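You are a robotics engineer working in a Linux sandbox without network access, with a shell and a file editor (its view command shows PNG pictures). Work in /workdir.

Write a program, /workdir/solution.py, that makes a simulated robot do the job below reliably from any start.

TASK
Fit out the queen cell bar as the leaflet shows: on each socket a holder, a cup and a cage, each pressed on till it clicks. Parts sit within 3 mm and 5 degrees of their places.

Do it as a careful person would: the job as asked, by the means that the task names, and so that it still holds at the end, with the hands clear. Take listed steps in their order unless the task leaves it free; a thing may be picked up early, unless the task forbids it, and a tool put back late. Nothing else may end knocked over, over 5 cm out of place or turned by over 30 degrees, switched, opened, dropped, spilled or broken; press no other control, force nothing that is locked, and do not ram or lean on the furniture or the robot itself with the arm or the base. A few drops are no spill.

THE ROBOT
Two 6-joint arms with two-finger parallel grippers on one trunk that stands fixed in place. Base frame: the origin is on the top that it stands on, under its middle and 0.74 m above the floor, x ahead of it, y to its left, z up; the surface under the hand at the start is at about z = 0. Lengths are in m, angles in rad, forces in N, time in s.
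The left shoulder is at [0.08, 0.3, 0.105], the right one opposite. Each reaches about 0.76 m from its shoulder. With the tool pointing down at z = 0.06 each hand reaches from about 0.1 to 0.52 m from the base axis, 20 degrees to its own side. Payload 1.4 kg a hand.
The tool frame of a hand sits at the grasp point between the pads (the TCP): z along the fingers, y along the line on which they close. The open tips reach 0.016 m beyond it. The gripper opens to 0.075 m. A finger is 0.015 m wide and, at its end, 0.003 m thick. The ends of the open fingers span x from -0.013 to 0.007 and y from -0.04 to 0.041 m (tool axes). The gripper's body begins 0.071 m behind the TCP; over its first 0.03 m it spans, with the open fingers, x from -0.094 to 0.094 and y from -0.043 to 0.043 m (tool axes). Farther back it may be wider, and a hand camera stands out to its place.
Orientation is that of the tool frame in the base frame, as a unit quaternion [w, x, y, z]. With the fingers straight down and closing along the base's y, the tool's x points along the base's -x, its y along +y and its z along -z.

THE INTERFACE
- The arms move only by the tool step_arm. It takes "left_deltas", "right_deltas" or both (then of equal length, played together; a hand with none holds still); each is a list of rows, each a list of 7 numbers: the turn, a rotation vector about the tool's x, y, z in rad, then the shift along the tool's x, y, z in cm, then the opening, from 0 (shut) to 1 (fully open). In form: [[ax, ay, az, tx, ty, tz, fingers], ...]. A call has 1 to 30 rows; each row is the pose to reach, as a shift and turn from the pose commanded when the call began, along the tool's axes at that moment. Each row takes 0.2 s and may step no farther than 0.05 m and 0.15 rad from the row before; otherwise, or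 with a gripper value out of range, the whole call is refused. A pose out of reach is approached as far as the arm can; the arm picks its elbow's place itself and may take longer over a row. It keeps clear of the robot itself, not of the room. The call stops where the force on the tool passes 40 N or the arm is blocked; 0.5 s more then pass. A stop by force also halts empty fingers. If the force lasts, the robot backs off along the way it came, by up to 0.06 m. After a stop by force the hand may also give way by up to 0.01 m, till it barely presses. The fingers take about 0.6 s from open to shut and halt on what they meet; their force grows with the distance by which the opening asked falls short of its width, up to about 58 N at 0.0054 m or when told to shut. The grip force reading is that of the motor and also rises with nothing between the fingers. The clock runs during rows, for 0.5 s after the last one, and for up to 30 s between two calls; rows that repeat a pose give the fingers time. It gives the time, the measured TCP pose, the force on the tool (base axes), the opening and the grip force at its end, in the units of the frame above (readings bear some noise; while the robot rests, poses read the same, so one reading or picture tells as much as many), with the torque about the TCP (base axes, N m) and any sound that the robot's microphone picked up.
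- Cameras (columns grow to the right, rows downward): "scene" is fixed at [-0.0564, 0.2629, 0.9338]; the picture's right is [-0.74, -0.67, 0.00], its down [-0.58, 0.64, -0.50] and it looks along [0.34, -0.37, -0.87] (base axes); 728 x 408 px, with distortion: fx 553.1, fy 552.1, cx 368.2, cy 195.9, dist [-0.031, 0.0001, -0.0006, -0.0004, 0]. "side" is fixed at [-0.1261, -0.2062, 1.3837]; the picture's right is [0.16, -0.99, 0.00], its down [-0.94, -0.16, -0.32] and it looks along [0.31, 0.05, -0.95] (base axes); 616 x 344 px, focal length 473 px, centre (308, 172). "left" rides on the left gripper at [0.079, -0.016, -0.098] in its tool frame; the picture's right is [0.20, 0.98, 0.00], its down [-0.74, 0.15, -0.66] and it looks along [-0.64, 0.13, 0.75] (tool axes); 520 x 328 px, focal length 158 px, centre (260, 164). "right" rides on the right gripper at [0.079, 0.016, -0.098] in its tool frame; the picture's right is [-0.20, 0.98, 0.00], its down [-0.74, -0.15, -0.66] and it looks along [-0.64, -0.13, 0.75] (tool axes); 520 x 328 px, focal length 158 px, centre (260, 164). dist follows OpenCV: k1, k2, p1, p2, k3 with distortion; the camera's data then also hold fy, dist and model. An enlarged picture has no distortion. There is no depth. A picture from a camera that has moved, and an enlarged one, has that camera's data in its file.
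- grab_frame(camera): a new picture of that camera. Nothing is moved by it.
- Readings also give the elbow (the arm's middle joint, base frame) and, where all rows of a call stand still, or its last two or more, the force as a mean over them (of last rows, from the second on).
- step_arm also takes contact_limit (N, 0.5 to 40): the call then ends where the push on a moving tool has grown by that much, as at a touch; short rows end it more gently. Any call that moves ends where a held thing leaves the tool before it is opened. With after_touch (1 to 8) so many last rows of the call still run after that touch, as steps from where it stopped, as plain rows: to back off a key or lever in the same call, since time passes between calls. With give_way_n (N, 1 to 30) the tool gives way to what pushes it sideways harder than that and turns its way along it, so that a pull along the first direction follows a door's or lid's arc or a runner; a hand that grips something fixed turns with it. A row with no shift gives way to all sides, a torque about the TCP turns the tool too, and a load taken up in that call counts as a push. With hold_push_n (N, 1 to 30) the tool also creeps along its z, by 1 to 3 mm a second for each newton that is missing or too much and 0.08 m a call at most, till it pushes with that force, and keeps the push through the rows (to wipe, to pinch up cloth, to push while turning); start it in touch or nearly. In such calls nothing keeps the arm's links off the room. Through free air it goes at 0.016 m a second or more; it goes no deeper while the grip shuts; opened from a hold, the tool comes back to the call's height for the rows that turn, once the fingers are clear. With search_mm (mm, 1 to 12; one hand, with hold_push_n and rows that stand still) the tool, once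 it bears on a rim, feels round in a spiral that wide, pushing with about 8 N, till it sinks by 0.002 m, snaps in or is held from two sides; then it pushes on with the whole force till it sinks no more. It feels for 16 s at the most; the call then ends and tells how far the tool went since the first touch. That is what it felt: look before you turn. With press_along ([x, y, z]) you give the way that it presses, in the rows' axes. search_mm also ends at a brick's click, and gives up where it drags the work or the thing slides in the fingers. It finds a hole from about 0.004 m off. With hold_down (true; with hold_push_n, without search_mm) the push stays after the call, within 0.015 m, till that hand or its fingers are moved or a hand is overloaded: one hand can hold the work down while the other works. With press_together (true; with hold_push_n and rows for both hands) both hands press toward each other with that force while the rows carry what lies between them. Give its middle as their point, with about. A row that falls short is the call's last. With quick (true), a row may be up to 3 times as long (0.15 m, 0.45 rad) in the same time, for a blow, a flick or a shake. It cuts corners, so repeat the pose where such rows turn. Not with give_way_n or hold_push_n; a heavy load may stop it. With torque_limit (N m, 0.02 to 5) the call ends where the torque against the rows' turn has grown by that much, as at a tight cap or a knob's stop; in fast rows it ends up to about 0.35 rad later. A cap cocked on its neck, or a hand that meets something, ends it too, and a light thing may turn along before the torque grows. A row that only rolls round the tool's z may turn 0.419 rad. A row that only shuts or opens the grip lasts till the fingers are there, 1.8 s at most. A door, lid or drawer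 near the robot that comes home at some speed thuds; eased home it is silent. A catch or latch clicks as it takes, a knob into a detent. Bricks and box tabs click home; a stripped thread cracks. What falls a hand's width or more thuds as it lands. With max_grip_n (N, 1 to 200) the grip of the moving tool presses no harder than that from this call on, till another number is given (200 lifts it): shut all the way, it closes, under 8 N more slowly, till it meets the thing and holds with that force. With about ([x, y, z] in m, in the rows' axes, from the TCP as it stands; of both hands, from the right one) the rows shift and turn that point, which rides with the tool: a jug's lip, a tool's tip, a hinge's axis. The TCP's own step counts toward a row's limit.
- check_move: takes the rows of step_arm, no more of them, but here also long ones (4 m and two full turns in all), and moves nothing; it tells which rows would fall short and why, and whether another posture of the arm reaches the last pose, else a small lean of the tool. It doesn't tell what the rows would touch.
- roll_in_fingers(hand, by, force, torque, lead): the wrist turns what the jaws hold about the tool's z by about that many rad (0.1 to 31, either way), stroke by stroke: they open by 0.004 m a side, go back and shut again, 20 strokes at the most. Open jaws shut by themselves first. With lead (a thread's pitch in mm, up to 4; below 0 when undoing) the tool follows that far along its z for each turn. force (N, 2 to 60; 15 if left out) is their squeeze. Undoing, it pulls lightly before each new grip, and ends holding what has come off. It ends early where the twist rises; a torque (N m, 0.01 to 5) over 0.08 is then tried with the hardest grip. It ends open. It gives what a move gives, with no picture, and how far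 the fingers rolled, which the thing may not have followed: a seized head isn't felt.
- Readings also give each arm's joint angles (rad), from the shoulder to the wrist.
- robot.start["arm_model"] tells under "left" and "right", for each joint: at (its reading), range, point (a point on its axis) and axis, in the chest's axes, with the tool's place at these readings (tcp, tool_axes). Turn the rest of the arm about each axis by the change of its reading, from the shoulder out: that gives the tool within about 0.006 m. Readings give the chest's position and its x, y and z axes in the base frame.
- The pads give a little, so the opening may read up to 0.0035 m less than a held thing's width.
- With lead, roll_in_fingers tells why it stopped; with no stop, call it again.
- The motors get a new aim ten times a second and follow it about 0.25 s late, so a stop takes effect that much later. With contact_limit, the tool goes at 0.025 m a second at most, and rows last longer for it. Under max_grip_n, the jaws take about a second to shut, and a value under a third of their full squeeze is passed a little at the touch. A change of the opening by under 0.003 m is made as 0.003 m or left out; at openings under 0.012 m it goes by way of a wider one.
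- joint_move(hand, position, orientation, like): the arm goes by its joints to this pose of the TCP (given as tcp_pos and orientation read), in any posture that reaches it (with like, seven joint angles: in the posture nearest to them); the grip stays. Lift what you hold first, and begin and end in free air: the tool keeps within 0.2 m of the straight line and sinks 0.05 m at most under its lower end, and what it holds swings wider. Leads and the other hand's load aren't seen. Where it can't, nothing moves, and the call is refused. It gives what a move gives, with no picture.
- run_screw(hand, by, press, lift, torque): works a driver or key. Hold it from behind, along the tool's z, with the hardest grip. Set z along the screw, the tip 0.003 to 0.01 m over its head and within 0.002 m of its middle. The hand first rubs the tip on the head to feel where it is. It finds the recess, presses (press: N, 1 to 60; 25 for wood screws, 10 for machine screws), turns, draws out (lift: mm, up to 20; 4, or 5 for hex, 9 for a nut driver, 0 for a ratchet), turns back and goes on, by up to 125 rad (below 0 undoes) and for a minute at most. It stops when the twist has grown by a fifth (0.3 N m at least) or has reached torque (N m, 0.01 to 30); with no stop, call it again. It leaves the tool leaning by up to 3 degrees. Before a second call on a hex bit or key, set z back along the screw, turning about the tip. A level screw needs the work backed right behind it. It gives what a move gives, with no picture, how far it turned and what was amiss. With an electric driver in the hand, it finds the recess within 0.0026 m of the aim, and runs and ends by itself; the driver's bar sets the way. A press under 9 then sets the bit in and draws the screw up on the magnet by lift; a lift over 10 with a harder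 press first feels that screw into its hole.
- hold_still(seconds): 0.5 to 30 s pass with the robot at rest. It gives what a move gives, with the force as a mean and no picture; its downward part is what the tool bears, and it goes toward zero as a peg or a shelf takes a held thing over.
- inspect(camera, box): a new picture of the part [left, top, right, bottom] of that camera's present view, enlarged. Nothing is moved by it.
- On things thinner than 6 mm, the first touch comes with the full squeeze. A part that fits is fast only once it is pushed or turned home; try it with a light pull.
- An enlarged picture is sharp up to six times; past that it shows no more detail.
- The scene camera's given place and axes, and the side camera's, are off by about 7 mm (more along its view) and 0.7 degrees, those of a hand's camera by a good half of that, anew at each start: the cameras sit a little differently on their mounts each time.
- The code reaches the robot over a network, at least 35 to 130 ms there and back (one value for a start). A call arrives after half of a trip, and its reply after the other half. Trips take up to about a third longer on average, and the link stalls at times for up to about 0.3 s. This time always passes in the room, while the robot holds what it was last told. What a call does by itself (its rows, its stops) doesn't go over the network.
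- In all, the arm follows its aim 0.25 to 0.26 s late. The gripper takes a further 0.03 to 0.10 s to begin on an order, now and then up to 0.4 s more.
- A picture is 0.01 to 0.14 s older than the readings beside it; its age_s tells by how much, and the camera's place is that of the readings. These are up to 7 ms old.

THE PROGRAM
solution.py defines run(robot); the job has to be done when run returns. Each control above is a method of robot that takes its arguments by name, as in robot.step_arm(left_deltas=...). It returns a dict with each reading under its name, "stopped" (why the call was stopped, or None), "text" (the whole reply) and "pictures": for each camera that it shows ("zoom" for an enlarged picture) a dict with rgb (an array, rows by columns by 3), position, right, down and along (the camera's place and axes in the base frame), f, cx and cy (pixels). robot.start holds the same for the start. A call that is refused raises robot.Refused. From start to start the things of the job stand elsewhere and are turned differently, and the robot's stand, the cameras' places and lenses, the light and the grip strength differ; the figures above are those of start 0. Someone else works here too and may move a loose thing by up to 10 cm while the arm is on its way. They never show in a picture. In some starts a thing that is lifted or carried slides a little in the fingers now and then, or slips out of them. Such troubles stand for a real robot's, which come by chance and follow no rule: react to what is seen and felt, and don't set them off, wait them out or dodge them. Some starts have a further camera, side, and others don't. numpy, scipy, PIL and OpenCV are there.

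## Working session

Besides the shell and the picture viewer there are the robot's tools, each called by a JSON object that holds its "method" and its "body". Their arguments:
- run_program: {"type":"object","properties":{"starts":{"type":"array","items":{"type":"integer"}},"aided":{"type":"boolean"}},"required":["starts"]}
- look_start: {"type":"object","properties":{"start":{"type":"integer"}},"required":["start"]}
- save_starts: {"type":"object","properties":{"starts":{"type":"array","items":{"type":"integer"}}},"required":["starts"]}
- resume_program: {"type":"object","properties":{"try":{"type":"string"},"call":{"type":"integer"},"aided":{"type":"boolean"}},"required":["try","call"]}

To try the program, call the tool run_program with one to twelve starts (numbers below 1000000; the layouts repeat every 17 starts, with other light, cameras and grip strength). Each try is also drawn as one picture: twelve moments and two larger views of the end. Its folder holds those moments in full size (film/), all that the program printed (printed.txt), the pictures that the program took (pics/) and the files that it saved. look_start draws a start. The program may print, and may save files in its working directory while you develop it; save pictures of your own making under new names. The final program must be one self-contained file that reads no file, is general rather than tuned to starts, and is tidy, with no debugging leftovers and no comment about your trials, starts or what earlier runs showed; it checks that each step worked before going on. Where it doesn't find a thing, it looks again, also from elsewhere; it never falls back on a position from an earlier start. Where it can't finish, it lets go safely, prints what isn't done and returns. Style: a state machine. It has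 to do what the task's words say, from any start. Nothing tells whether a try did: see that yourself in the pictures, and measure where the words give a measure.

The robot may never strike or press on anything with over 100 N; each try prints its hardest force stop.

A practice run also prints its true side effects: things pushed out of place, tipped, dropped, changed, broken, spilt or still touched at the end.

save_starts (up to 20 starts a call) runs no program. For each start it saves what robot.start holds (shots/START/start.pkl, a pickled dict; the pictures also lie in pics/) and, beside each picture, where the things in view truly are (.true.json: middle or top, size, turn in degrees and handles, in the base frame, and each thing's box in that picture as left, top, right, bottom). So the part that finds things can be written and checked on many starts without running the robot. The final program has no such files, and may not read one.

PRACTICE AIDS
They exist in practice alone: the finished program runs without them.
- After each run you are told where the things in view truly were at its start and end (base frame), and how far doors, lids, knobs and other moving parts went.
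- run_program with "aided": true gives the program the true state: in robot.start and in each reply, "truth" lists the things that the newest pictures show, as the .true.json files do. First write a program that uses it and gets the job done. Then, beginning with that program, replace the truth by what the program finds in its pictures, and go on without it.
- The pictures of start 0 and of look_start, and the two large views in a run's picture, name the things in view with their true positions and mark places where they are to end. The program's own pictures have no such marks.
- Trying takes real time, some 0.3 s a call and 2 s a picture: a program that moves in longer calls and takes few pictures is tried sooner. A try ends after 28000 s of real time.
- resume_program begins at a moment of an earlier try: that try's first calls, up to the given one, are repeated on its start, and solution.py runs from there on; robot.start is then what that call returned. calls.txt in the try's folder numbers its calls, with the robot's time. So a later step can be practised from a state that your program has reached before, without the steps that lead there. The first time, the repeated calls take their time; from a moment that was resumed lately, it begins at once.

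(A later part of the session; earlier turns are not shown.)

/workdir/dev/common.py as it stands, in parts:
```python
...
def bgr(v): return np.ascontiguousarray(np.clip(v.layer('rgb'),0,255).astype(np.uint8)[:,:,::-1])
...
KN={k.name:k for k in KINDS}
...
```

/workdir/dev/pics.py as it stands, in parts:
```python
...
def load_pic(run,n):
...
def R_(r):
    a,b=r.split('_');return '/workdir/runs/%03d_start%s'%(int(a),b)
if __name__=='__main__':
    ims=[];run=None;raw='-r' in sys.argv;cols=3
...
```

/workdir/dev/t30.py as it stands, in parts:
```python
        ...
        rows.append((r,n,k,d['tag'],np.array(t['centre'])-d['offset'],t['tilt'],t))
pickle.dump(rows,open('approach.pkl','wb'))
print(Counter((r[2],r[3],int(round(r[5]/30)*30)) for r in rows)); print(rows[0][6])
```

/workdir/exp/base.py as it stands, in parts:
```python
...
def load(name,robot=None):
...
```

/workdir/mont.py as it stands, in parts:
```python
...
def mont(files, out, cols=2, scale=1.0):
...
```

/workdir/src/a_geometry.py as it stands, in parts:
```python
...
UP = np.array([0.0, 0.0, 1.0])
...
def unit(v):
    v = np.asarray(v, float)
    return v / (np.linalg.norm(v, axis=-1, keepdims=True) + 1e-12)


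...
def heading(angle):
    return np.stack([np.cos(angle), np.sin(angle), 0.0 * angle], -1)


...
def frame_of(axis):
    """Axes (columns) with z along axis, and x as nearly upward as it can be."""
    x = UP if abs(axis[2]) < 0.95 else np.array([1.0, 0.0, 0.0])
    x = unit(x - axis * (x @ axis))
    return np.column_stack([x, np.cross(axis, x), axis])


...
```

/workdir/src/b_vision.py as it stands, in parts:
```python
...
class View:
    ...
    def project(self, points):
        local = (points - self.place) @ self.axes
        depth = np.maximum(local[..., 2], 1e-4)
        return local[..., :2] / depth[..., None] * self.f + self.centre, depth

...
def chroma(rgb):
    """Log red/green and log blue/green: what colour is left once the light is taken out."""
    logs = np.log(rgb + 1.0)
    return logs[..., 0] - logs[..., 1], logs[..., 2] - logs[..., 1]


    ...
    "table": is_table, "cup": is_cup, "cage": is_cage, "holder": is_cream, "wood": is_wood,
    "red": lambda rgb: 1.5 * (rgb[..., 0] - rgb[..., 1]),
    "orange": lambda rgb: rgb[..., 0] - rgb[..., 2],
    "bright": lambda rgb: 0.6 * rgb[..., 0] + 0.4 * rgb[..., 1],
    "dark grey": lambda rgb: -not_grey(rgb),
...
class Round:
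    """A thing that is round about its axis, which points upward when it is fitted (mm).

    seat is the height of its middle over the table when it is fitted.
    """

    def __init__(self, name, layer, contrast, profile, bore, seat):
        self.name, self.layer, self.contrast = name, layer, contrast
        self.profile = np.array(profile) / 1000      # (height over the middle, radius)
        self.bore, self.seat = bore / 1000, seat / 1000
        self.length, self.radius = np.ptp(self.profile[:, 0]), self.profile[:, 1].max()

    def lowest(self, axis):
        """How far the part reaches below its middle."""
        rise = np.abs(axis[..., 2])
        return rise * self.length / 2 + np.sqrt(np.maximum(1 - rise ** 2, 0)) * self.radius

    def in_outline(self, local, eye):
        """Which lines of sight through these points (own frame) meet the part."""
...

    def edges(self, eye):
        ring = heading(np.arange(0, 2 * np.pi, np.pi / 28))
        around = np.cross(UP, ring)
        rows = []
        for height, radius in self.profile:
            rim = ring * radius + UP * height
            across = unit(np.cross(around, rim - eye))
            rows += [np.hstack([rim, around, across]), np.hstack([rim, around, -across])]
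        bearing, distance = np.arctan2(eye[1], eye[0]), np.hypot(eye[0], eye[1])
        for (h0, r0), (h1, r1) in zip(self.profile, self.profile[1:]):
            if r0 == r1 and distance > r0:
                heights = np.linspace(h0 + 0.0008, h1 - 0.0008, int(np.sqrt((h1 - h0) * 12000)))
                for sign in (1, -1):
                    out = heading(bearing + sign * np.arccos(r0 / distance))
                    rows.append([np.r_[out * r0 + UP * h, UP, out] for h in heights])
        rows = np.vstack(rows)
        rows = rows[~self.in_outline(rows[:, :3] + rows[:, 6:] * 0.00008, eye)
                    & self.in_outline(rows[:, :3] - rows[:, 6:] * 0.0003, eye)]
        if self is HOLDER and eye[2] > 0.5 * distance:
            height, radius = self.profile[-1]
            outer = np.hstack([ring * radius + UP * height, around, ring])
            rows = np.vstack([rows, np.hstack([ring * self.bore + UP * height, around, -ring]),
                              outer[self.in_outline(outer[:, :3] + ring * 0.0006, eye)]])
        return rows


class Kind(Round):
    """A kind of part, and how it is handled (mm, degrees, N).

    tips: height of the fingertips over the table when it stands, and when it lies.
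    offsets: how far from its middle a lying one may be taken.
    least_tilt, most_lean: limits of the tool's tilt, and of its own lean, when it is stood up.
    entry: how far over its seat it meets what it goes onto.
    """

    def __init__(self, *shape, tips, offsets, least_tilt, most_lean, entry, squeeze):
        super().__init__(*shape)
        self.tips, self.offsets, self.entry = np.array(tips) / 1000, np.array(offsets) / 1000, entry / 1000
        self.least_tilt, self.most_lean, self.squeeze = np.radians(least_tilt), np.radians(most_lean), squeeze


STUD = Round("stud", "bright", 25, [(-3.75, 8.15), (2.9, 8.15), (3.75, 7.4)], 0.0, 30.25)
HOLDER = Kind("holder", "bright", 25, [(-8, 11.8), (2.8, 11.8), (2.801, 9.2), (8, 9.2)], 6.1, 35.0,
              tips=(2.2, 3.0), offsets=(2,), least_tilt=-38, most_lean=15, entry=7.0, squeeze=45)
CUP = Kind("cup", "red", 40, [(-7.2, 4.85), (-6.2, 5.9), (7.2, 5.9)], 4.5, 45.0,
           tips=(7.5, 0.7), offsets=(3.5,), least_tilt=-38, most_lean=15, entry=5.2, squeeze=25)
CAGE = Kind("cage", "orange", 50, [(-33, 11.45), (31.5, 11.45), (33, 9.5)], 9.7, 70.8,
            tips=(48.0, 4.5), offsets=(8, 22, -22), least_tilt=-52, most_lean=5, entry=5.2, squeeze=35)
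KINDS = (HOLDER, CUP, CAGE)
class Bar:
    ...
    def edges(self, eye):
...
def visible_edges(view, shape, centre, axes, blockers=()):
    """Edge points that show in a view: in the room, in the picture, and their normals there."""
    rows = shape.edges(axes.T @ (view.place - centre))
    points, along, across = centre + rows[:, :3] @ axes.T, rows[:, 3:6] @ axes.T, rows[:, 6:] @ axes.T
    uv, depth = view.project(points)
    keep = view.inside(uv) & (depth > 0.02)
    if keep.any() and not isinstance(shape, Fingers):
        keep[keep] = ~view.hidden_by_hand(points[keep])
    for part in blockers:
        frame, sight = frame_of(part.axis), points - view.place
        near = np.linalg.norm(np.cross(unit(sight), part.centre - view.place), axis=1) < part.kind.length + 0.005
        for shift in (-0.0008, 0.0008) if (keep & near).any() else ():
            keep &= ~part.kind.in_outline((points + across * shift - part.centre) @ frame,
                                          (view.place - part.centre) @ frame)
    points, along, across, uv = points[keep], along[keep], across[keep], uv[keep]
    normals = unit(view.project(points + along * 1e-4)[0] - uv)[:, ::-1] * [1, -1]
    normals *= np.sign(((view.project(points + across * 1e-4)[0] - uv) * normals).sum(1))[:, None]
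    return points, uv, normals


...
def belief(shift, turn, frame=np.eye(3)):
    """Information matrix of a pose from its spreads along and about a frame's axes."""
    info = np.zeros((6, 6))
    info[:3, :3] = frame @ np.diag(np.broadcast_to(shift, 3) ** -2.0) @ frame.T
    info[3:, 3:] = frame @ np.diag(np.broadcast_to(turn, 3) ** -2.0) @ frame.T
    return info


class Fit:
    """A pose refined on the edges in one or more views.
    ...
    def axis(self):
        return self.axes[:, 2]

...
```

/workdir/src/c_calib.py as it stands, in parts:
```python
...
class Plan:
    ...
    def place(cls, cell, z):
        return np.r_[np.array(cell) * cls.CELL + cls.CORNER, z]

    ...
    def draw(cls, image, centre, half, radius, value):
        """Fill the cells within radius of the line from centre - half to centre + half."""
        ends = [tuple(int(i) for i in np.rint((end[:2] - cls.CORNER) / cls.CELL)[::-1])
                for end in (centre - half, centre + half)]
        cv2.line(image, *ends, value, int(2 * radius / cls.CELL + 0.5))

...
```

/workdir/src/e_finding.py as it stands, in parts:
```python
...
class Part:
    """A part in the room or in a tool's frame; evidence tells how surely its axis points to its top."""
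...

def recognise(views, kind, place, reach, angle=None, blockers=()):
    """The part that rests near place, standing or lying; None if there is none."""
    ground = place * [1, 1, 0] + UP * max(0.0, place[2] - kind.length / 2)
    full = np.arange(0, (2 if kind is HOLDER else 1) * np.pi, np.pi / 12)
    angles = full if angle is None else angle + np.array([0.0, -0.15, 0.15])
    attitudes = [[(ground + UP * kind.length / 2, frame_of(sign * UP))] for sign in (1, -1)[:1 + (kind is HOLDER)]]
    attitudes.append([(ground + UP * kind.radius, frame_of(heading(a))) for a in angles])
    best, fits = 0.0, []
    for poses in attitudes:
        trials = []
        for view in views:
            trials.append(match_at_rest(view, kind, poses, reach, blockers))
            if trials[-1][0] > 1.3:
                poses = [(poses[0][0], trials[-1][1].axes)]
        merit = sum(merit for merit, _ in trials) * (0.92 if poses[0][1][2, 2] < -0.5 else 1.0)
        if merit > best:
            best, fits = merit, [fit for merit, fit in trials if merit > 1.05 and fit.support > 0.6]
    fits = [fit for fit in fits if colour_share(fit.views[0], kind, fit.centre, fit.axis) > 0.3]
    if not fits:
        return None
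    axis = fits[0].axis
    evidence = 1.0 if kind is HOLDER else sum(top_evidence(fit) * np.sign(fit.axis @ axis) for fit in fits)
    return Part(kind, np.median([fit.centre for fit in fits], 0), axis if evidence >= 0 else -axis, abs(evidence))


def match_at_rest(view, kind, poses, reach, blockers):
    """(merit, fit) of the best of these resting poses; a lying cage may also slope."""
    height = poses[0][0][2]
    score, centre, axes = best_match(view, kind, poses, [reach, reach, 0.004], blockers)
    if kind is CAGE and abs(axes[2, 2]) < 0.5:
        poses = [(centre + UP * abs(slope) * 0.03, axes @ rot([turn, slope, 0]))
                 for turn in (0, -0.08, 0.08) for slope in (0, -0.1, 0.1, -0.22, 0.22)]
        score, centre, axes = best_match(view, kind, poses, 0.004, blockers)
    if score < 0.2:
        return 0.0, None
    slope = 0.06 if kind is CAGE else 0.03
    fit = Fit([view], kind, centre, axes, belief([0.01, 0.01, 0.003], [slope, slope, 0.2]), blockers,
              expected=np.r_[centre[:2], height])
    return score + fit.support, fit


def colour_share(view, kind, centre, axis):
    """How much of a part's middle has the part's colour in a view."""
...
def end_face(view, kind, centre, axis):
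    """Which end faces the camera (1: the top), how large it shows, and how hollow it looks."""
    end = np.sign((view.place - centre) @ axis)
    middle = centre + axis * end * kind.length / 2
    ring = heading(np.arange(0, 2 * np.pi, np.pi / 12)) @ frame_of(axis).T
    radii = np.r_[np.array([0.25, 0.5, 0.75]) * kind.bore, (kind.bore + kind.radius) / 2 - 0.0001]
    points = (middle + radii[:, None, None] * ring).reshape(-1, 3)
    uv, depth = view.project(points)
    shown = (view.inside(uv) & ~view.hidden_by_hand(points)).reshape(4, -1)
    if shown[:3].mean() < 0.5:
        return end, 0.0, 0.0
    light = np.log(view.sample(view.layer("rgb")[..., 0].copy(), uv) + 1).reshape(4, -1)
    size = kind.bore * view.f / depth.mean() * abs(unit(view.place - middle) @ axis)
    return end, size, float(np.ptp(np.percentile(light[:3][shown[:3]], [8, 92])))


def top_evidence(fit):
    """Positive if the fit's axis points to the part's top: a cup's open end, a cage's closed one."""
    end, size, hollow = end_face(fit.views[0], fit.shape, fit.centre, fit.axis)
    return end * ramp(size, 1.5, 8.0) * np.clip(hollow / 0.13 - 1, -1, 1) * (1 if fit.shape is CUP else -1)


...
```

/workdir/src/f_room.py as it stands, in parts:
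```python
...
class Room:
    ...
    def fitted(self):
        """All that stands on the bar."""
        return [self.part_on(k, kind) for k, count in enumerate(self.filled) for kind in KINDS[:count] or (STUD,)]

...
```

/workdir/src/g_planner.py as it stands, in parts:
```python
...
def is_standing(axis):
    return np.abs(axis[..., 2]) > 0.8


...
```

View /workdir/v/a.png

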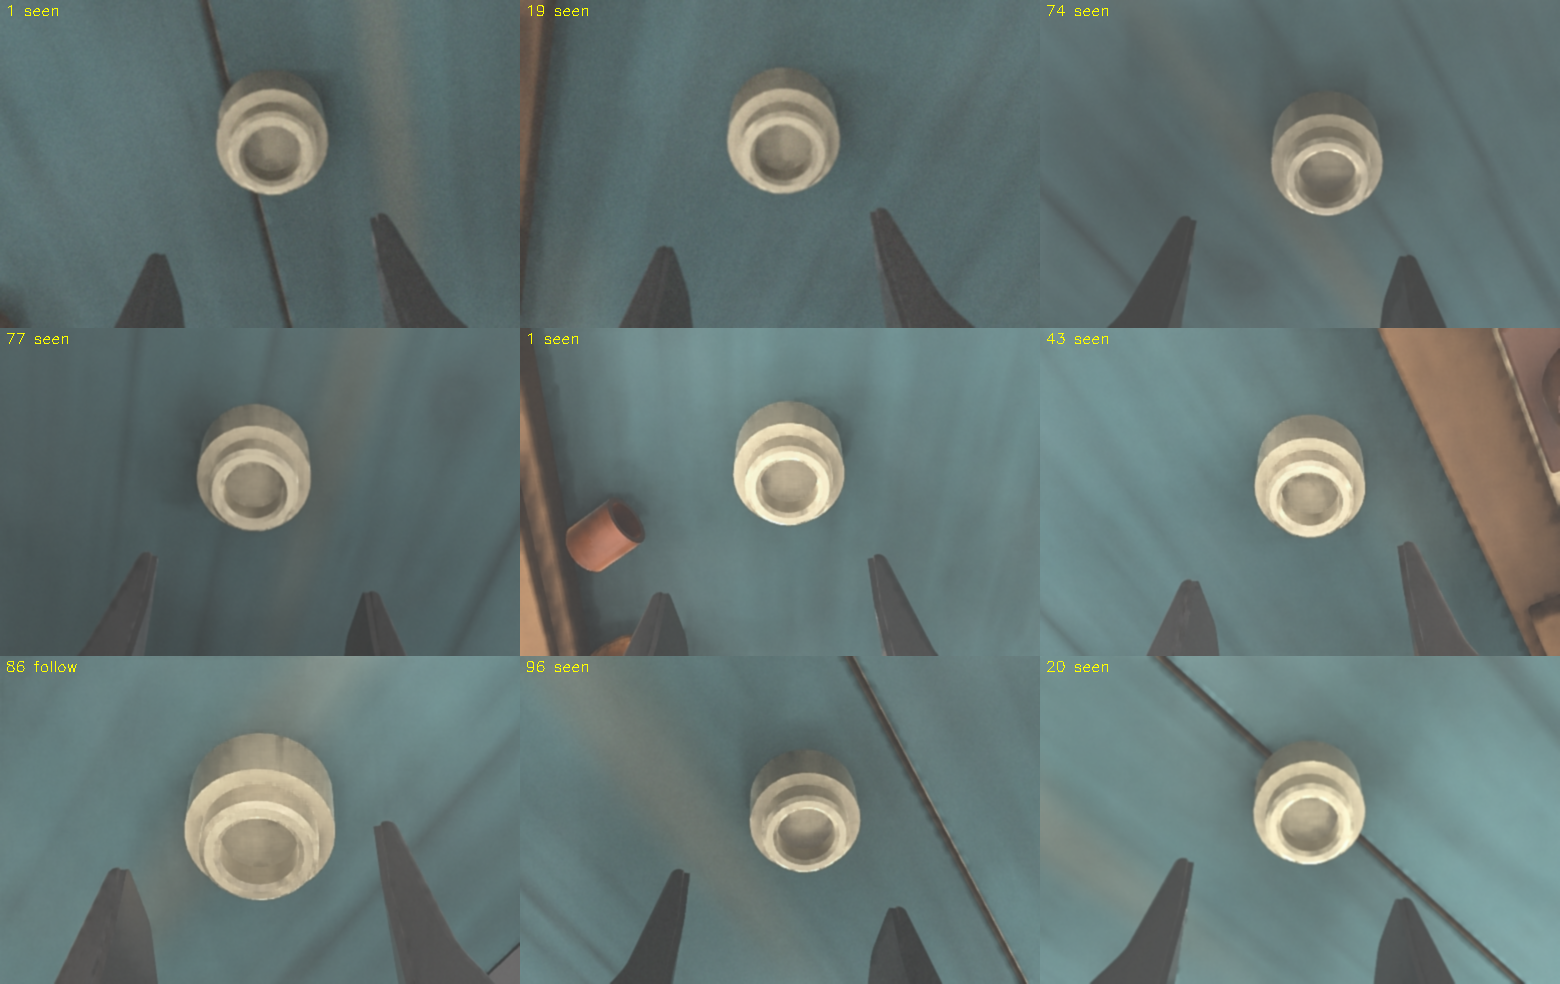

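```bash
cd /workdir/dev; cat > t31.py <<'E'
from pics import *
rows=pickle.load(open('approach.pkl','rb'));ims=[]
for r,n,k,tag,c,tilt,t in rows:
    if k!='cup': continue
    v,d=load_pic(R_(r),n);uv=v.project(d['centre'])[0].astype(int)
    im=np.pad(bgr(v),((90,90),(90,90),(0,0)))[uv[1]+10:uv[1]+170,uv[0]+10:uv[0]+170].copy()
    cv2.putText(im,'%s %d %s %d'%(r,n,tag[0],tilt),(2,12),0,.42,(0,255,255),1);ims.append(im)
mont(ims,'/workdir/v/a.png',9,1)
E
python3 t31.py
```

```text
(no output)
```

View /workdir/v/a.png

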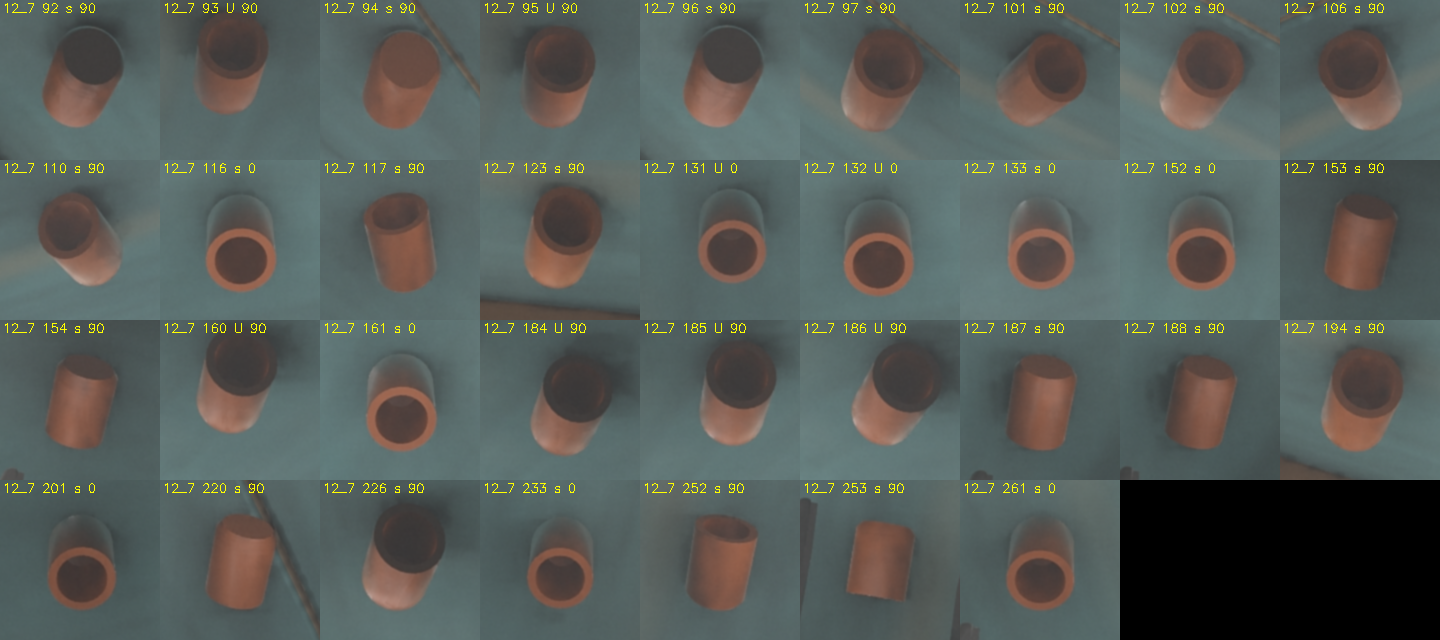

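```bash
cd /workdir; cp -r src src_bak1; python3 - <<'E'
import re
p='src/b_vision.py';s=open(p).read()
s=s.replace('''    seat is the height of its middle over the table when it is fitted.
    """

    def __init__(self, name, layer, contrast, profile, bore, seat):
        self.name, self.layer, self.contrast = name, layer, contrast
        self.profile = np.array(profile) / 1000      # (height over the middle, radius)
''','''    seat is the height of its middle over the table when it is fitted. rings are the edges that show
    within its outline when an end faces up: (end, height, radius, 1 if brighter inside, whole or near half).
    """

    def __init__(self, name, layer, contrast, profile, bore, seat, rings=()):
        self.name, self.layer, self.contrast, self.rings = name, layer, contrast, rings
        self.profile = np.array(profile) / 1000      # (height over the middle, radius)
''')
s=s.replace('''        rise = np.abs(axis[..., 2])
        return rise * self.length / 2 + np.sqrt(np.maximum(1 - rise ** 2, 0)) * self.radius
''','''        rise = axis[..., 2:]
        return (np.sqrt(np.maximum(1 - rise ** 2, 0)) * self.profile[:, 1] - rise * self.profile[:, 0]).max(-1)
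''')
s=s.replace('''    def edges(self, eye):
        ring = heading(np.arange(0, 2 * np.pi, np.pi / 28))''','''    def edges(self, eye, up):
        ring = heading(np.arange(0, 2 * np.pi, np.pi / 28))''')
s=s.replace('''        if self is HOLDER and eye[2] > 0.5 * distance:
            height, radius = self.profile[-1]
            outer = np.hstack([ring * radius + UP * height, around, ring])
            rows = np.vstack([rows, np.hstack([ring * self.bore + UP * height, around, -ring]),
                              outer[self.in_outline(outer[:, :3] + ring * 0.0006, eye)]])
        return rows
''','''        rings = [row for row in self.rings if row[0] * up[2] > 0.8 and row[0] * eye[2] > 0.3 * distance]
        if rings and self is CUP:     # a standing cup's side mirrors the table
            rows = rows[:0]
        for _, height, radius, sign, whole in rings:
            rim = np.hstack([(ring * radius + UP * height) / 1000, around, ring * sign])
            rows = np.vstack([rows, rim[whole | (ring @ eye > 0.3 * distance)]])
        return rows
''')
s=s.replace('''HOLDER = Kind("holder", "bright", 25, [(-8, 11.8), (2.8, 11.8), (2.801, 9.2), (8, 9.2)], 6.1, 35.0,
''','''HOLDER = Kind("holder", "cream", 30, [(-8, 11.75), (2.8, 11.75), (2.801, 9.2), (7, 9.2), (8, 8.3)], 6.1, 35.0,
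              [(1, 8, 6.5, -1, True), (1, 7.3, 9.0, 1, False), (1, 2.8, 9.2, -1, False), (1, 2.8, 11.75, 1, False),
               (-1, -8, 8.8, -1, True), (-1, -8, 11.75, 1, False)],
''')
s=s.replace('''[(-7.2, 4.85), (-6.2, 5.9), (7.2, 5.9)], 4.5, 45.0,
''','''[(-7.2, 4.85), (-6.2, 5.9), (7.2, 5.9)], 4.5, 45.0,
           [(1, 7.2, 4.5, -1, True), (1, 7.2, 5.9, 1, True), (-1, -6.4, 5.7, 1, True)],
''')
s=s.replace('''    def edges(self, eye):
        rows, width''','''    def edges(self, eye, up):
        rows, width''').replace('''    def edges(self, eye):
        rows = []''','''    def edges(self, eye, up):
        rows = []''')
s=s.replace("rows = shape.edges(axes.T @ (view.place - centre))","rows = shape.edges(axes.T @ (view.place - centre), axes[2])")
s=s.replace('''    "red": lambda rgb: 1.5 * (rgb[..., 0] - rgb[..., 1]),
''','''    "red": lambda rgb: 1.5 * (rgb[..., 0] - rgb[..., 1]),
    "cream": lambda rgb: 1.2 * rgb[..., 0] - 0.5 * rgb[..., 2],
''')
open(p,'w').write(s)
E
cd dev; cat > t32.py <<'E'
from pics import *
rows=pickle.load(open('approach.pkl','rb'))
def test(kinds,show=False):
    ims=[];res=Counter();errs=[]
    for r,n,k,tag,c,tilt,t in rows:
        if k not in kinds or (r=='12_4' and 24<n<150 and k=='holder'): continue
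        v,d=load_pic(R_(r),n);kind=KN[k];exp=d['extra'][1]
        if np.linalg.norm(exp-c)>.02: continue
        s=recognise([v],kind,exp,0.016)
        if s is None: out='none'
        else:
            tl=np.degrees(np.arccos(s.axis[2]));out='ok' if abs(tl-tilt)<15 else 'wrong%d'%(round(tl/30)*30)
        res[k,round(tilt/30)*30,out]+=1
        if out!='ok':
            print(r,n,k,tilt,out,end='; ')
            im=draw(v,[(kind,s.centre,frame_of(s.axis))]) if s else bgr(v);uv=v.project(c)[0].astype(int).clip(0,[520,328])
            im=np.pad(im,((100,100),(100,100),(0,0)))[uv[1]:uv[1]+200,uv[0]:uv[0]+200].copy()
            cv2.putText(im,'%s %d %s %d'%(r,n,out,tilt),(2,12),0,.42,(0,255,255),1);ims.append(im)
    print();print(sorted(res.items()))
    if ims: mont(ims[:28],'/workdir/v/a.png',7,1)
if __name__=='__main__': test(sys.argv[1:])
E
time python3 t32.py holder cup cage
```

```text
12_0 80 holder 122 none; 12_1 60 holder 0 wrong90; 12_1 78 holder 0 wrong90; 12_1 141 holder 121 none; 12_1 142 holder 121 none; 12_1 143 holder 121 none; 12_1 144 holder 121 none; 12_1 145 holder 121 none; 12_1 146 holder 121 none; 12_1 147 holder 121 none; 12_1 148 holder 121 none; 12_1 149 holder 121 wrong90; 12_1 150 holder 121 none; 12_1 151 holder 121 wrong90; 12_7 93 cup 90 none; 12_7 95 cup 90 none; 12_7 116 cup 0 wrong180; 12_7 131 cup 0 wrong180; 12_7 132 cup 0 wrong180; 12_7 152 cup 0 wrong180; 12_7 160 cup 90 none; 12_7 161 cup 0 wrong180; 12_7 184 cup 90 none; 12_7 185 cup 90 none; 12_7 186 cup 90 none; 
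[(('cage', 0, 'ok'), 24), (('cage', 90, 'ok'), 9), (('cup', 0, 'ok'), 4), (('cup', 0, 'wrong180'), 5), (('cup', 90, 'none'), 6), (('cup', 90, 'ok'), 19), (('holder', 0, 'ok'), 42), (('holder', 0, 'wrong90'), 2), (('holder', 120, 'none'), 10), (('holder', 120, 'wrong90'), 2), (('holder', 180, 'ok'), 3)]
real	0m24.315s
user	0m26.518s
sys	0m3.279s
```

```bash
cd /workdir/dev; cat > t33.py <<'E'
from pics import *
rows=pickle.load(open('approach.pkl','rb'))
for r,n,k,tag,c,tilt,t in rows:
    if k!='holder' or (r=='12_4' and 24<n<150) or (tilt==0 and n%3 and n not in(60,78)): continue
    v,d=load_pic(R_(r),n);kind=KN[k];exp=d['extra'][1]
    if np.linalg.norm(exp-c)>.02: continue
    g=exp*[1,1,0];s=''
    for tl in (0,180,90,122):
        A=[frame_of(np.sin(np.radians(tl))*heading(a)+np.cos(np.radians(tl))*UP) for a in (np.arange(0,6.28,np.pi/12) if tl%180 else [0.])]
        m,f=match_at_rest(v,kind,[(g+UP*kind.lowest(a[:,2]),a) for a in A],.016,())
        s+=' | %d: %.2f %.2f'%(tl,m-(f.support if f else 0),f.support if f else 0)
    print(r,n,tilt,s)
E
python3 t33.py
```

```text
12_0 75 0  | 0: 0.71 0.82 | 180: 0.62 0.80 | 90: 0.78 0.44 | 122: 0.73 0.68
12_0 78 0  | 0: 0.74 0.77 | 180: 0.59 0.70 | 90: 0.86 0.44 | 122: 0.85 0.63
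12_0 80 122  | 0: 0.34 0.16 | 180: 0.32 0.23 | 90: 0.82 0.54 | 122: 0.82 0.56
12_0 81 0  | 0: 0.77 0.80 | 180: 0.58 0.76 | 90: 0.88 0.46 | 122: 0.85 0.52
12_0 330 0  | 0: 0.76 0.81 | 180: 0.68 0.66 | 90: 0.88 0.61 | 122: 0.89 0.68
12_1 21 0  | 0: 0.81 0.75 | 180: 0.70 0.78 | 90: 0.82 0.57 | 122: 0.79 0.73
12_1 60 0  | 0: 0.71 0.85 | 180: 0.58 0.50 | 90: 0.89 0.77 | 122: 0.88 0.70
12_1 78 0  | 0: 0.74 0.84 | 180: 0.59 0.50 | 90: 0.87 0.72 | 122: 0.86 0.72
12_1 87 0  | 0: 0.78 0.80 | 180: 0.73 0.84 | 90: 0.90 0.67 | 122: 0.91 0.45
12_1 96 0  | 0: 0.79 0.76 | 180: 0.67 0.80 | 90: 0.84 0.57 | 122: 0.80 0.72
12_1 99 0  | 0: 0.73 0.91 | 180: 0.50 0.59 | 90: 0.76 0.76 | 122: 0.75 0.64
12_1 126 180  | 0: 0.43 0.38 | 180: 0.86 0.72 | 90: 0.89 0.54 | 122: 0.89 0.67
12_1 133 180  | 0: 0.37 0.25 | 180: 0.77 0.70 | 90: 0.89 0.52 | 122: 0.90 0.61
12_1 141 121  | 0: 0.38 0.21 | 180: 0.35 0.25 | 90: 0.84 0.34 | 122: 0.81 0.72
12_1 142 121  | 0: 0.49 0.32 | 180: 0.63 0.36 | 90: 0.90 0.60 | 122: 0.90 0.96
12_1 143 121  | 0: 0.43 0.22 | 180: 0.55 0.39 | 90: 0.92 0.51 | 122: 0.92 1.00
12_1 144 121  | 0: 0.22 0.13 | 180: 0.30 0.17 | 90: 0.74 0.27 | 122: 0.91 0.97
12_1 145 121  | 0: 0.44 0.23 | 180: 0.62 0.37 | 90: 0.92 0.43 | 122: 0.92 0.97
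12_1 146 121  | 0: 0.38 0.24 | 180: 0.57 0.37 | 90: 0.87 0.56 | 122: 0.86 0.93
12_1 147 121  | 0: 0.44 0.20 | 180: 0.58 0.34 | 90: 0.89 0.56 | 122: 0.90 0.43
12_1 148 121  | 0: 0.41 0.27 | 180: 0.55 0.34 | 90: 0.92 0.50 | 122: 0.92 0.95
12_1 149 121  | 0: 0.43 0.28 | 180: 0.48 0.28 | 90: 0.91 0.37 | 122: 0.92 1.00
12_1 150 121  | 0: 0.59 0.31 | 180: 0.54 0.29 | 90: 0.91 0.51 | 122: 0.90 0.99
12_1 151 121  | 0: 0.42 0.26 | 180: 0.49 0.33 | 90: 0.91 0.68 | 122: 0.92 1.00
12_4 21 0  | 0: 0.77 0.71 | 180: 0.64 0.73 | 90: 0.81 0.53 | 122: 0.78 0.32
12_4 162 0  | 0: 0.76 0.78 | 180: 0.66 0.76 | 90: 0.91 0.53 | 122: 0.87 0.48
12_4 188 180  | 0: 0.41 0.49 | 180: 0.87 0.77 | 90: 0.91 0.65 | 122: 0.90 0.62
12_7 18 0  | 0: 0.70 0.78 | 180: 0.59 0.70 | 90: 0.84 0.45 | 122: 0.79 0.46
12_7 36 0  | 0: 0.76 0.82 | 180: 0.62 0.75 | 90: 0.83 0.45 | 122: 0.79 0.43
12_7 54 0  | 0: 0.72 0.77 | 180: 0.58 0.71 | 90: 0.84 0.44 | 122: 0.82 0.70
12_7 72 0  | 0: 0.70 0.78 | 180: 0.55 0.70 | 90: 0.83 0.48 | 122: 0.78 0.72
```

```bash
cd /workdir; python3 - <<'E'
p='src/e_finding.py';s=open(p).read()
a=s.index('def recognise(');b=s.index('def match_at_rest')
s=s[:a]+'''def recognise(views, kind, place, reach, angle=None, blockers=()):
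    """The part that rests near place, standing or lying; None if there is none."""
    ground = place * [1, 1, 0] + UP * max(0.0, place[2] - kind.length / 2)
    full = np.arange(0, (2 if kind is HOLDER else 1) * np.pi, np.pi / 12)
    angles = full if angle is None else angle + np.array([0.0, -0.15, 0.15])
    best, fits = 0.0, []
    for tilt, favour in kind.attitudes:
        axes = np.sin(tilt) * heading(angles if abs(np.cos(tilt)) < 0.9 else np.zeros(1)) + np.cos(tilt) * UP
        poses, trials = [(ground + UP * kind.lowest(axis), frame_of(axis)) for axis in axes], []
        for view in views:
            trials.append(match_at_rest(view, kind, poses, reach, blockers))
            if trials[-1][0] > 1.3:
                poses = [(poses[0][0], trials[-1][1].axes)]
        merit = favour * sum(merit for merit, _ in trials)
        if merit > best:
            best, fits = merit, [fit for merit, fit in trials if merit > 1.05 and fit.support > 0.55]
    fits = [fit for fit in fits if colour_share(fit.views[0], kind, fit.centre, fit.axis) > 0.15]
    if not fits:
        return None
    axis = fits[0].axis
    evidence = 1.0 if kind is HOLDER else sum(top_evidence(fit) * np.sign(fit.axis @ axis) for fit in fits)
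    return Part(kind, np.median([fit.centre for fit in fits], 0), axis if evidence >= 0 else -axis, abs(evidence))


'''+s[b:]
s=s.replace('''    size = kind.bore * view.f / depth.mean() * abs(unit(view.place - middle) @ axis)
    return end, size, float(np.ptp(np.percentile(light[:3][shown[:3]], [8, 92])))
''','''    size = kind.bore * view.f / depth.mean() * abs(unit(view.place - middle) @ axis)
    if is_standing(axis) and shown[3].any():
        return end, size, float(np.median(light[3][shown[3]]) - np.median(light[:3][shown[:3]]))
    return end, size, float(np.ptp(np.percentile(light[:3][shown[:3]], [8, 92])))
''')
open(p,'w').write(s)
p='src/b_vision.py';s=open(p).read()
s=s.replace('''    tips: height of the fingertips''','''    attitudes: the tilts at which it can rest on the table, each with a factor for its likelihood.
    tips: height of the fingertips''')
s=s.replace('''*shape, tips, offsets, least_tilt, most_lean, entry, squeeze):
        super().__init__(*shape)
''','''*shape, attitudes, tips, offsets, least_tilt, most_lean, entry, squeeze):
        super().__init__(*shape)
        self.attitudes = [(np.radians(tilt), favour) for tilt, favour in attitudes.items()]
''')
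s=s.replace("              tips=(2.2, 3.0)","              attitudes={0: 1.15, 180: 1.08, 90: 1.0, 122: 1.0},\n              tips=(2.2, 3.0)")
s=s.replace("           tips=(7.5, 0.7)","           attitudes={0: 1.05, 180: 0.95, 90: 1.0},\n           tips=(7.5, 0.7)")
s=s.replace("            tips=(48.0, 4.5)","            attitudes={0: 1.0, 90: 1.0},\n            tips=(48.0, 4.5)")
s=s.replace('''"red": lambda rgb: 1.5 * (rgb[..., 0] - rgb[..., 1]),''','''"red": lambda rgb: 0.6 * (rgb[..., 0] - rgb[..., 1]) + 120 * chroma(rgb)[0],''')
open(p,'w').write(s)
E
cd dev; python3 t32.py holder cup cage; cat > t34.py <<'E'
from pics import *
rows=pickle.load(open('approach.pkl','rb'))
for r,n,k,tag,c,tilt,t in rows:
    if k=='holder': continue
    v,d=load_pic(R_(r),n);kind=KN[k];exp=d['extra'][1]
    s=recognise([v],kind,exp,0.016)
    if s:
        f=Fit([v],kind,s.centre,frame_of(s.axis),belief(.002,.03))
        e=end_face(v,kind,s.centre,s.axis);print('%s %d %s t%d sup%.2f col%.2f end%d size%.0f h%.2f'%(r,n,k,tilt,f.support,colour_share(v,kind,s.centre,s.axis),*e),end=' | ')
E
python3 t34.py
```

```text
12_0 80 holder 122 none; 12_1 88 holder 0 wrong120; 
[(('cage', 0, 'ok'), 24), (('cage', 90, 'ok'), 9), (('cup', 0, 'ok'), 9), (('cup', 90, 'ok'), 25), (('holder', 0, 'ok'), 43), (('holder', 0, 'wrong120'), 1), (('holder', 120, 'none'), 1), (('holder', 120, 'ok'), 11), (('holder', 180, 'ok'), 3)]
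12_7 92 cup t90 sup0.98 col0.53 end-1 size24 h0.03 | 12_7 93 cup t90 sup0.99 col0.26 end1 size24 h0.24 | 12_7 94 cup t90 sup0.95 col1.00 end-1 size24 h0.04 | 12_7 95 cup t90 sup0.96 col0.20 end1 size24 h0.24 | 12_7 96 cup t90 sup0.98 col0.58 end-1 size23 h0.03 | 12_7 97 cup t90 sup1.00 col0.46 end1 size24 h0.24 | 12_7 101 cup t90 sup0.87 col0.59 end1 size21 h0.16 | 12_7 102 cup t90 sup0.97 col0.51 end1 size22 h0.20 | 12_7 106 cup t90 sup1.00 col0.38 end1 size23 h0.21 | 12_7 110 cup t90 sup0.90 col0.40 end1 size21 h0.23 | 12_7 116 cup t0 sup0.58 col0.63 end1 size25 h0.63 | 12_7 117 cup t90 sup1.00 col0.82 end1 size15 h0.17 | 12_7 123 cup t90 sup1.00 col0.53 end1 size23 h0.21 | 12_7 131 cup t0 sup0.54 col0.51 end1 size24 h0.60 | 12_7 132 cup t0 sup0.58 col0.62 end1 size25 h0.62 | 12_7 133 cup t0 sup0.69 col0.48 end1 size23 h0.57 | 12_7 152 cup t0 sup0.56 col0.62 end1 size24 h0.62 | 12_7 153 cup t90 sup0.94 col0.97 end-1 size10 h0.02 | 12_7 154 cup t90 sup0.92 col0.95 end-1 size10 h0.02 | 12_7 160 cup t90 sup1.00 col0.26 end-1 size24 h0.11 | 12_7 161 cup t0 sup0.54 col0.62 end1 size25 h0.62 | 12_7 184 cup t90 sup0.99 col0.22 end-1 size23 h0.10 | 12_7 185 cup t90 sup1.00 col0.24 end-1 size23 h0.11 | 12_7 186 cup t90 sup1.00 col0.30 end-1 size23 h0.10 | 12_7 187 cup t90 sup0.94 col0.97 end-1 size11 h0.04 | 12_7 188 cup t90 sup0.91 col0.94 end-1 size10 h0.04 | 12_7 194 cup t90 sup1.00 col0.48 end1 size24 h0.18 | 12_7 201 cup t0 sup0.60 col0.54 end1 size24 h0.60 | 12_7 220 cup t90 sup0.91 col1.00 end-1 size10 h0.04 | 12_7 226 cup t90 sup0.99 col0.32 end-1 size24 h0.08 | 12_7 233 cup t0 sup0.58 col0.53 end1 size23 h0.57 | 12_7 252 cup t90 sup1.00 col0.81 end1 size10 h0.16 | 12_7 253 cup t90 sup0.83 col0.99 end-1 size0 h0.13 | 12_7 261 cup t0 sup0.60 col0.52 end1 size23 h0.57 | 12_7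 284 cage t90 sup0.99 col0.65 end-1 size35 h0.14 | 12_7 290 cage t0 sup1.00 col0.80 end1 size34 h0.00 | 12_7 358 cage t0 sup1.00 col0.86 end1 size33 h-0.01 | 12_7 432 cage t0 sup0.98 col0.78 end1 size33 h0.00 | 12_7 498 cage t0 sup1.00 col0.87 end1 size33 h-0.01 | 12_7 560 cage t0 sup1.00 col0.82 end1 size33 h-0.02 | 12_7 638 cage t0 sup0.97 col0.81 end1 size32 h-0.03 | 12_7 696 cage t0 sup1.00 col0.76 end1 size33 h-0.01 | 12_7 763 cage t0 sup0.97 col0.78 end1 size33 h-0.04 | 12_7 819 cage t0 sup0.96 col0.90 end1 size33 h-0.02 | 12_7 887 cage t0 sup1.00 col0.77 end1 size34 h-0.00 | 12_7 947 cage t0 sup1.00 col0.73 end1 size33 h-0.02 | 12_7 1007 cage t0 sup1.00 col0.86 end1 size34 h-0.00 | 12_7 1063 cage t0 sup1.00 col0.80 end1 size34 h-0.01 | 12_7 1127 cage t0 sup1.00 col0.80 end1 size34 h0.00 | 12_7 1189 cage t0 sup0.94 col0.85 end1 size34 h-0.01 | 12_7 1269 cage t0 sup1.00 col0.91 end1 size34 h-0.02 | 12_7 1331 cage t0 sup0.97 col0.84 end1 size34 h-0.03 | 12_7 1395 cage t0 sup1.00 col0.85 end1 size33 h-0.04 | 12_7 1457 cage t0 sup1.00 col0.70 end1 size35 h0.02 | 12_7 1517 cage t0 sup0.97 col0.78 end1 size34 h-0.03 | 12_7 1575 cage t0 sup0.96 col0.85 end1 size34 h-0.03 | 12_7 1609 cage t90 sup1.00 col0.89 end-1 size32 h0.18 | 12_7 1615 cage t0 sup1.00 col0.87 end1 size35 h-0.04 | 12_7 1643 cage t90 sup0.94 col0.70 end1 size9 h0.12 | 12_7 1644 cage t90 sup1.00 col0.42 end1 size33 h0.06 | 12_7 1650 cage t0 sup1.00 col0.72 end1 size34 h-0.04 | 12_7 1695 cage t90 sup1.00 col0.79 end-1 size9 h0.36 | 15_7 284 cage t90 sup0.94 col0.68 end1 size16 h0.13 | 15_7 290 cage t90 sup0.96 col0.49 end-1 size35 h0.45 | 15_7 291 cage t90 sup1.00 col0.83 end-1 size10 h0.45 | 15_7 297 cage t90 sup1.00 col0.88 end-1 size36 h0.14 | 15_7 303 cage t0 sup1.00 col0.94 end1 size35 h-0.03 | 
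```

```bash
cd /workdir/dev; cat > t35.py <<'E'
from pics import *
rows=pickle.load(open('approach.pkl','rb'));ims=[]
for r,n,k,tag,c,tilt,t in rows:
    if not(k=='cage' and tilt==90 or (r=='12_7' and n in(116,133,94))): continue
    v,d=load_pic(R_(r),n);kind=KN[k];s=recognise([v],kind,d['extra'][1],0.016)
    if k=='cup':
        f=Fit([v],kind,s.centre,frame_of(s.axis),belief(.002,.03));im=draw(v,[(kind,f.centre,f.axes)],2,130)
    else:
        e=np.sign((v.place-s.centre)@s.axis);uv=v.project(s.centre+e*s.axis*.03)[0].astype(int).clip(0,[520,328])
        im=cv2.resize(np.pad(bgr(v),((65,65),(65,65),(0,0)))[uv[1]:uv[1]+130,uv[0]:uv[0]+130],None,fx=2,fy=2)
    cv2.putText(im,'%s %d'%(r,n),(2,12),0,.42,(0,255,255),1);ims.append(im)
mont(ims,'/workdir/v/a.png',6,1)
E
python3 t35.py
```

```text
(no output)
```

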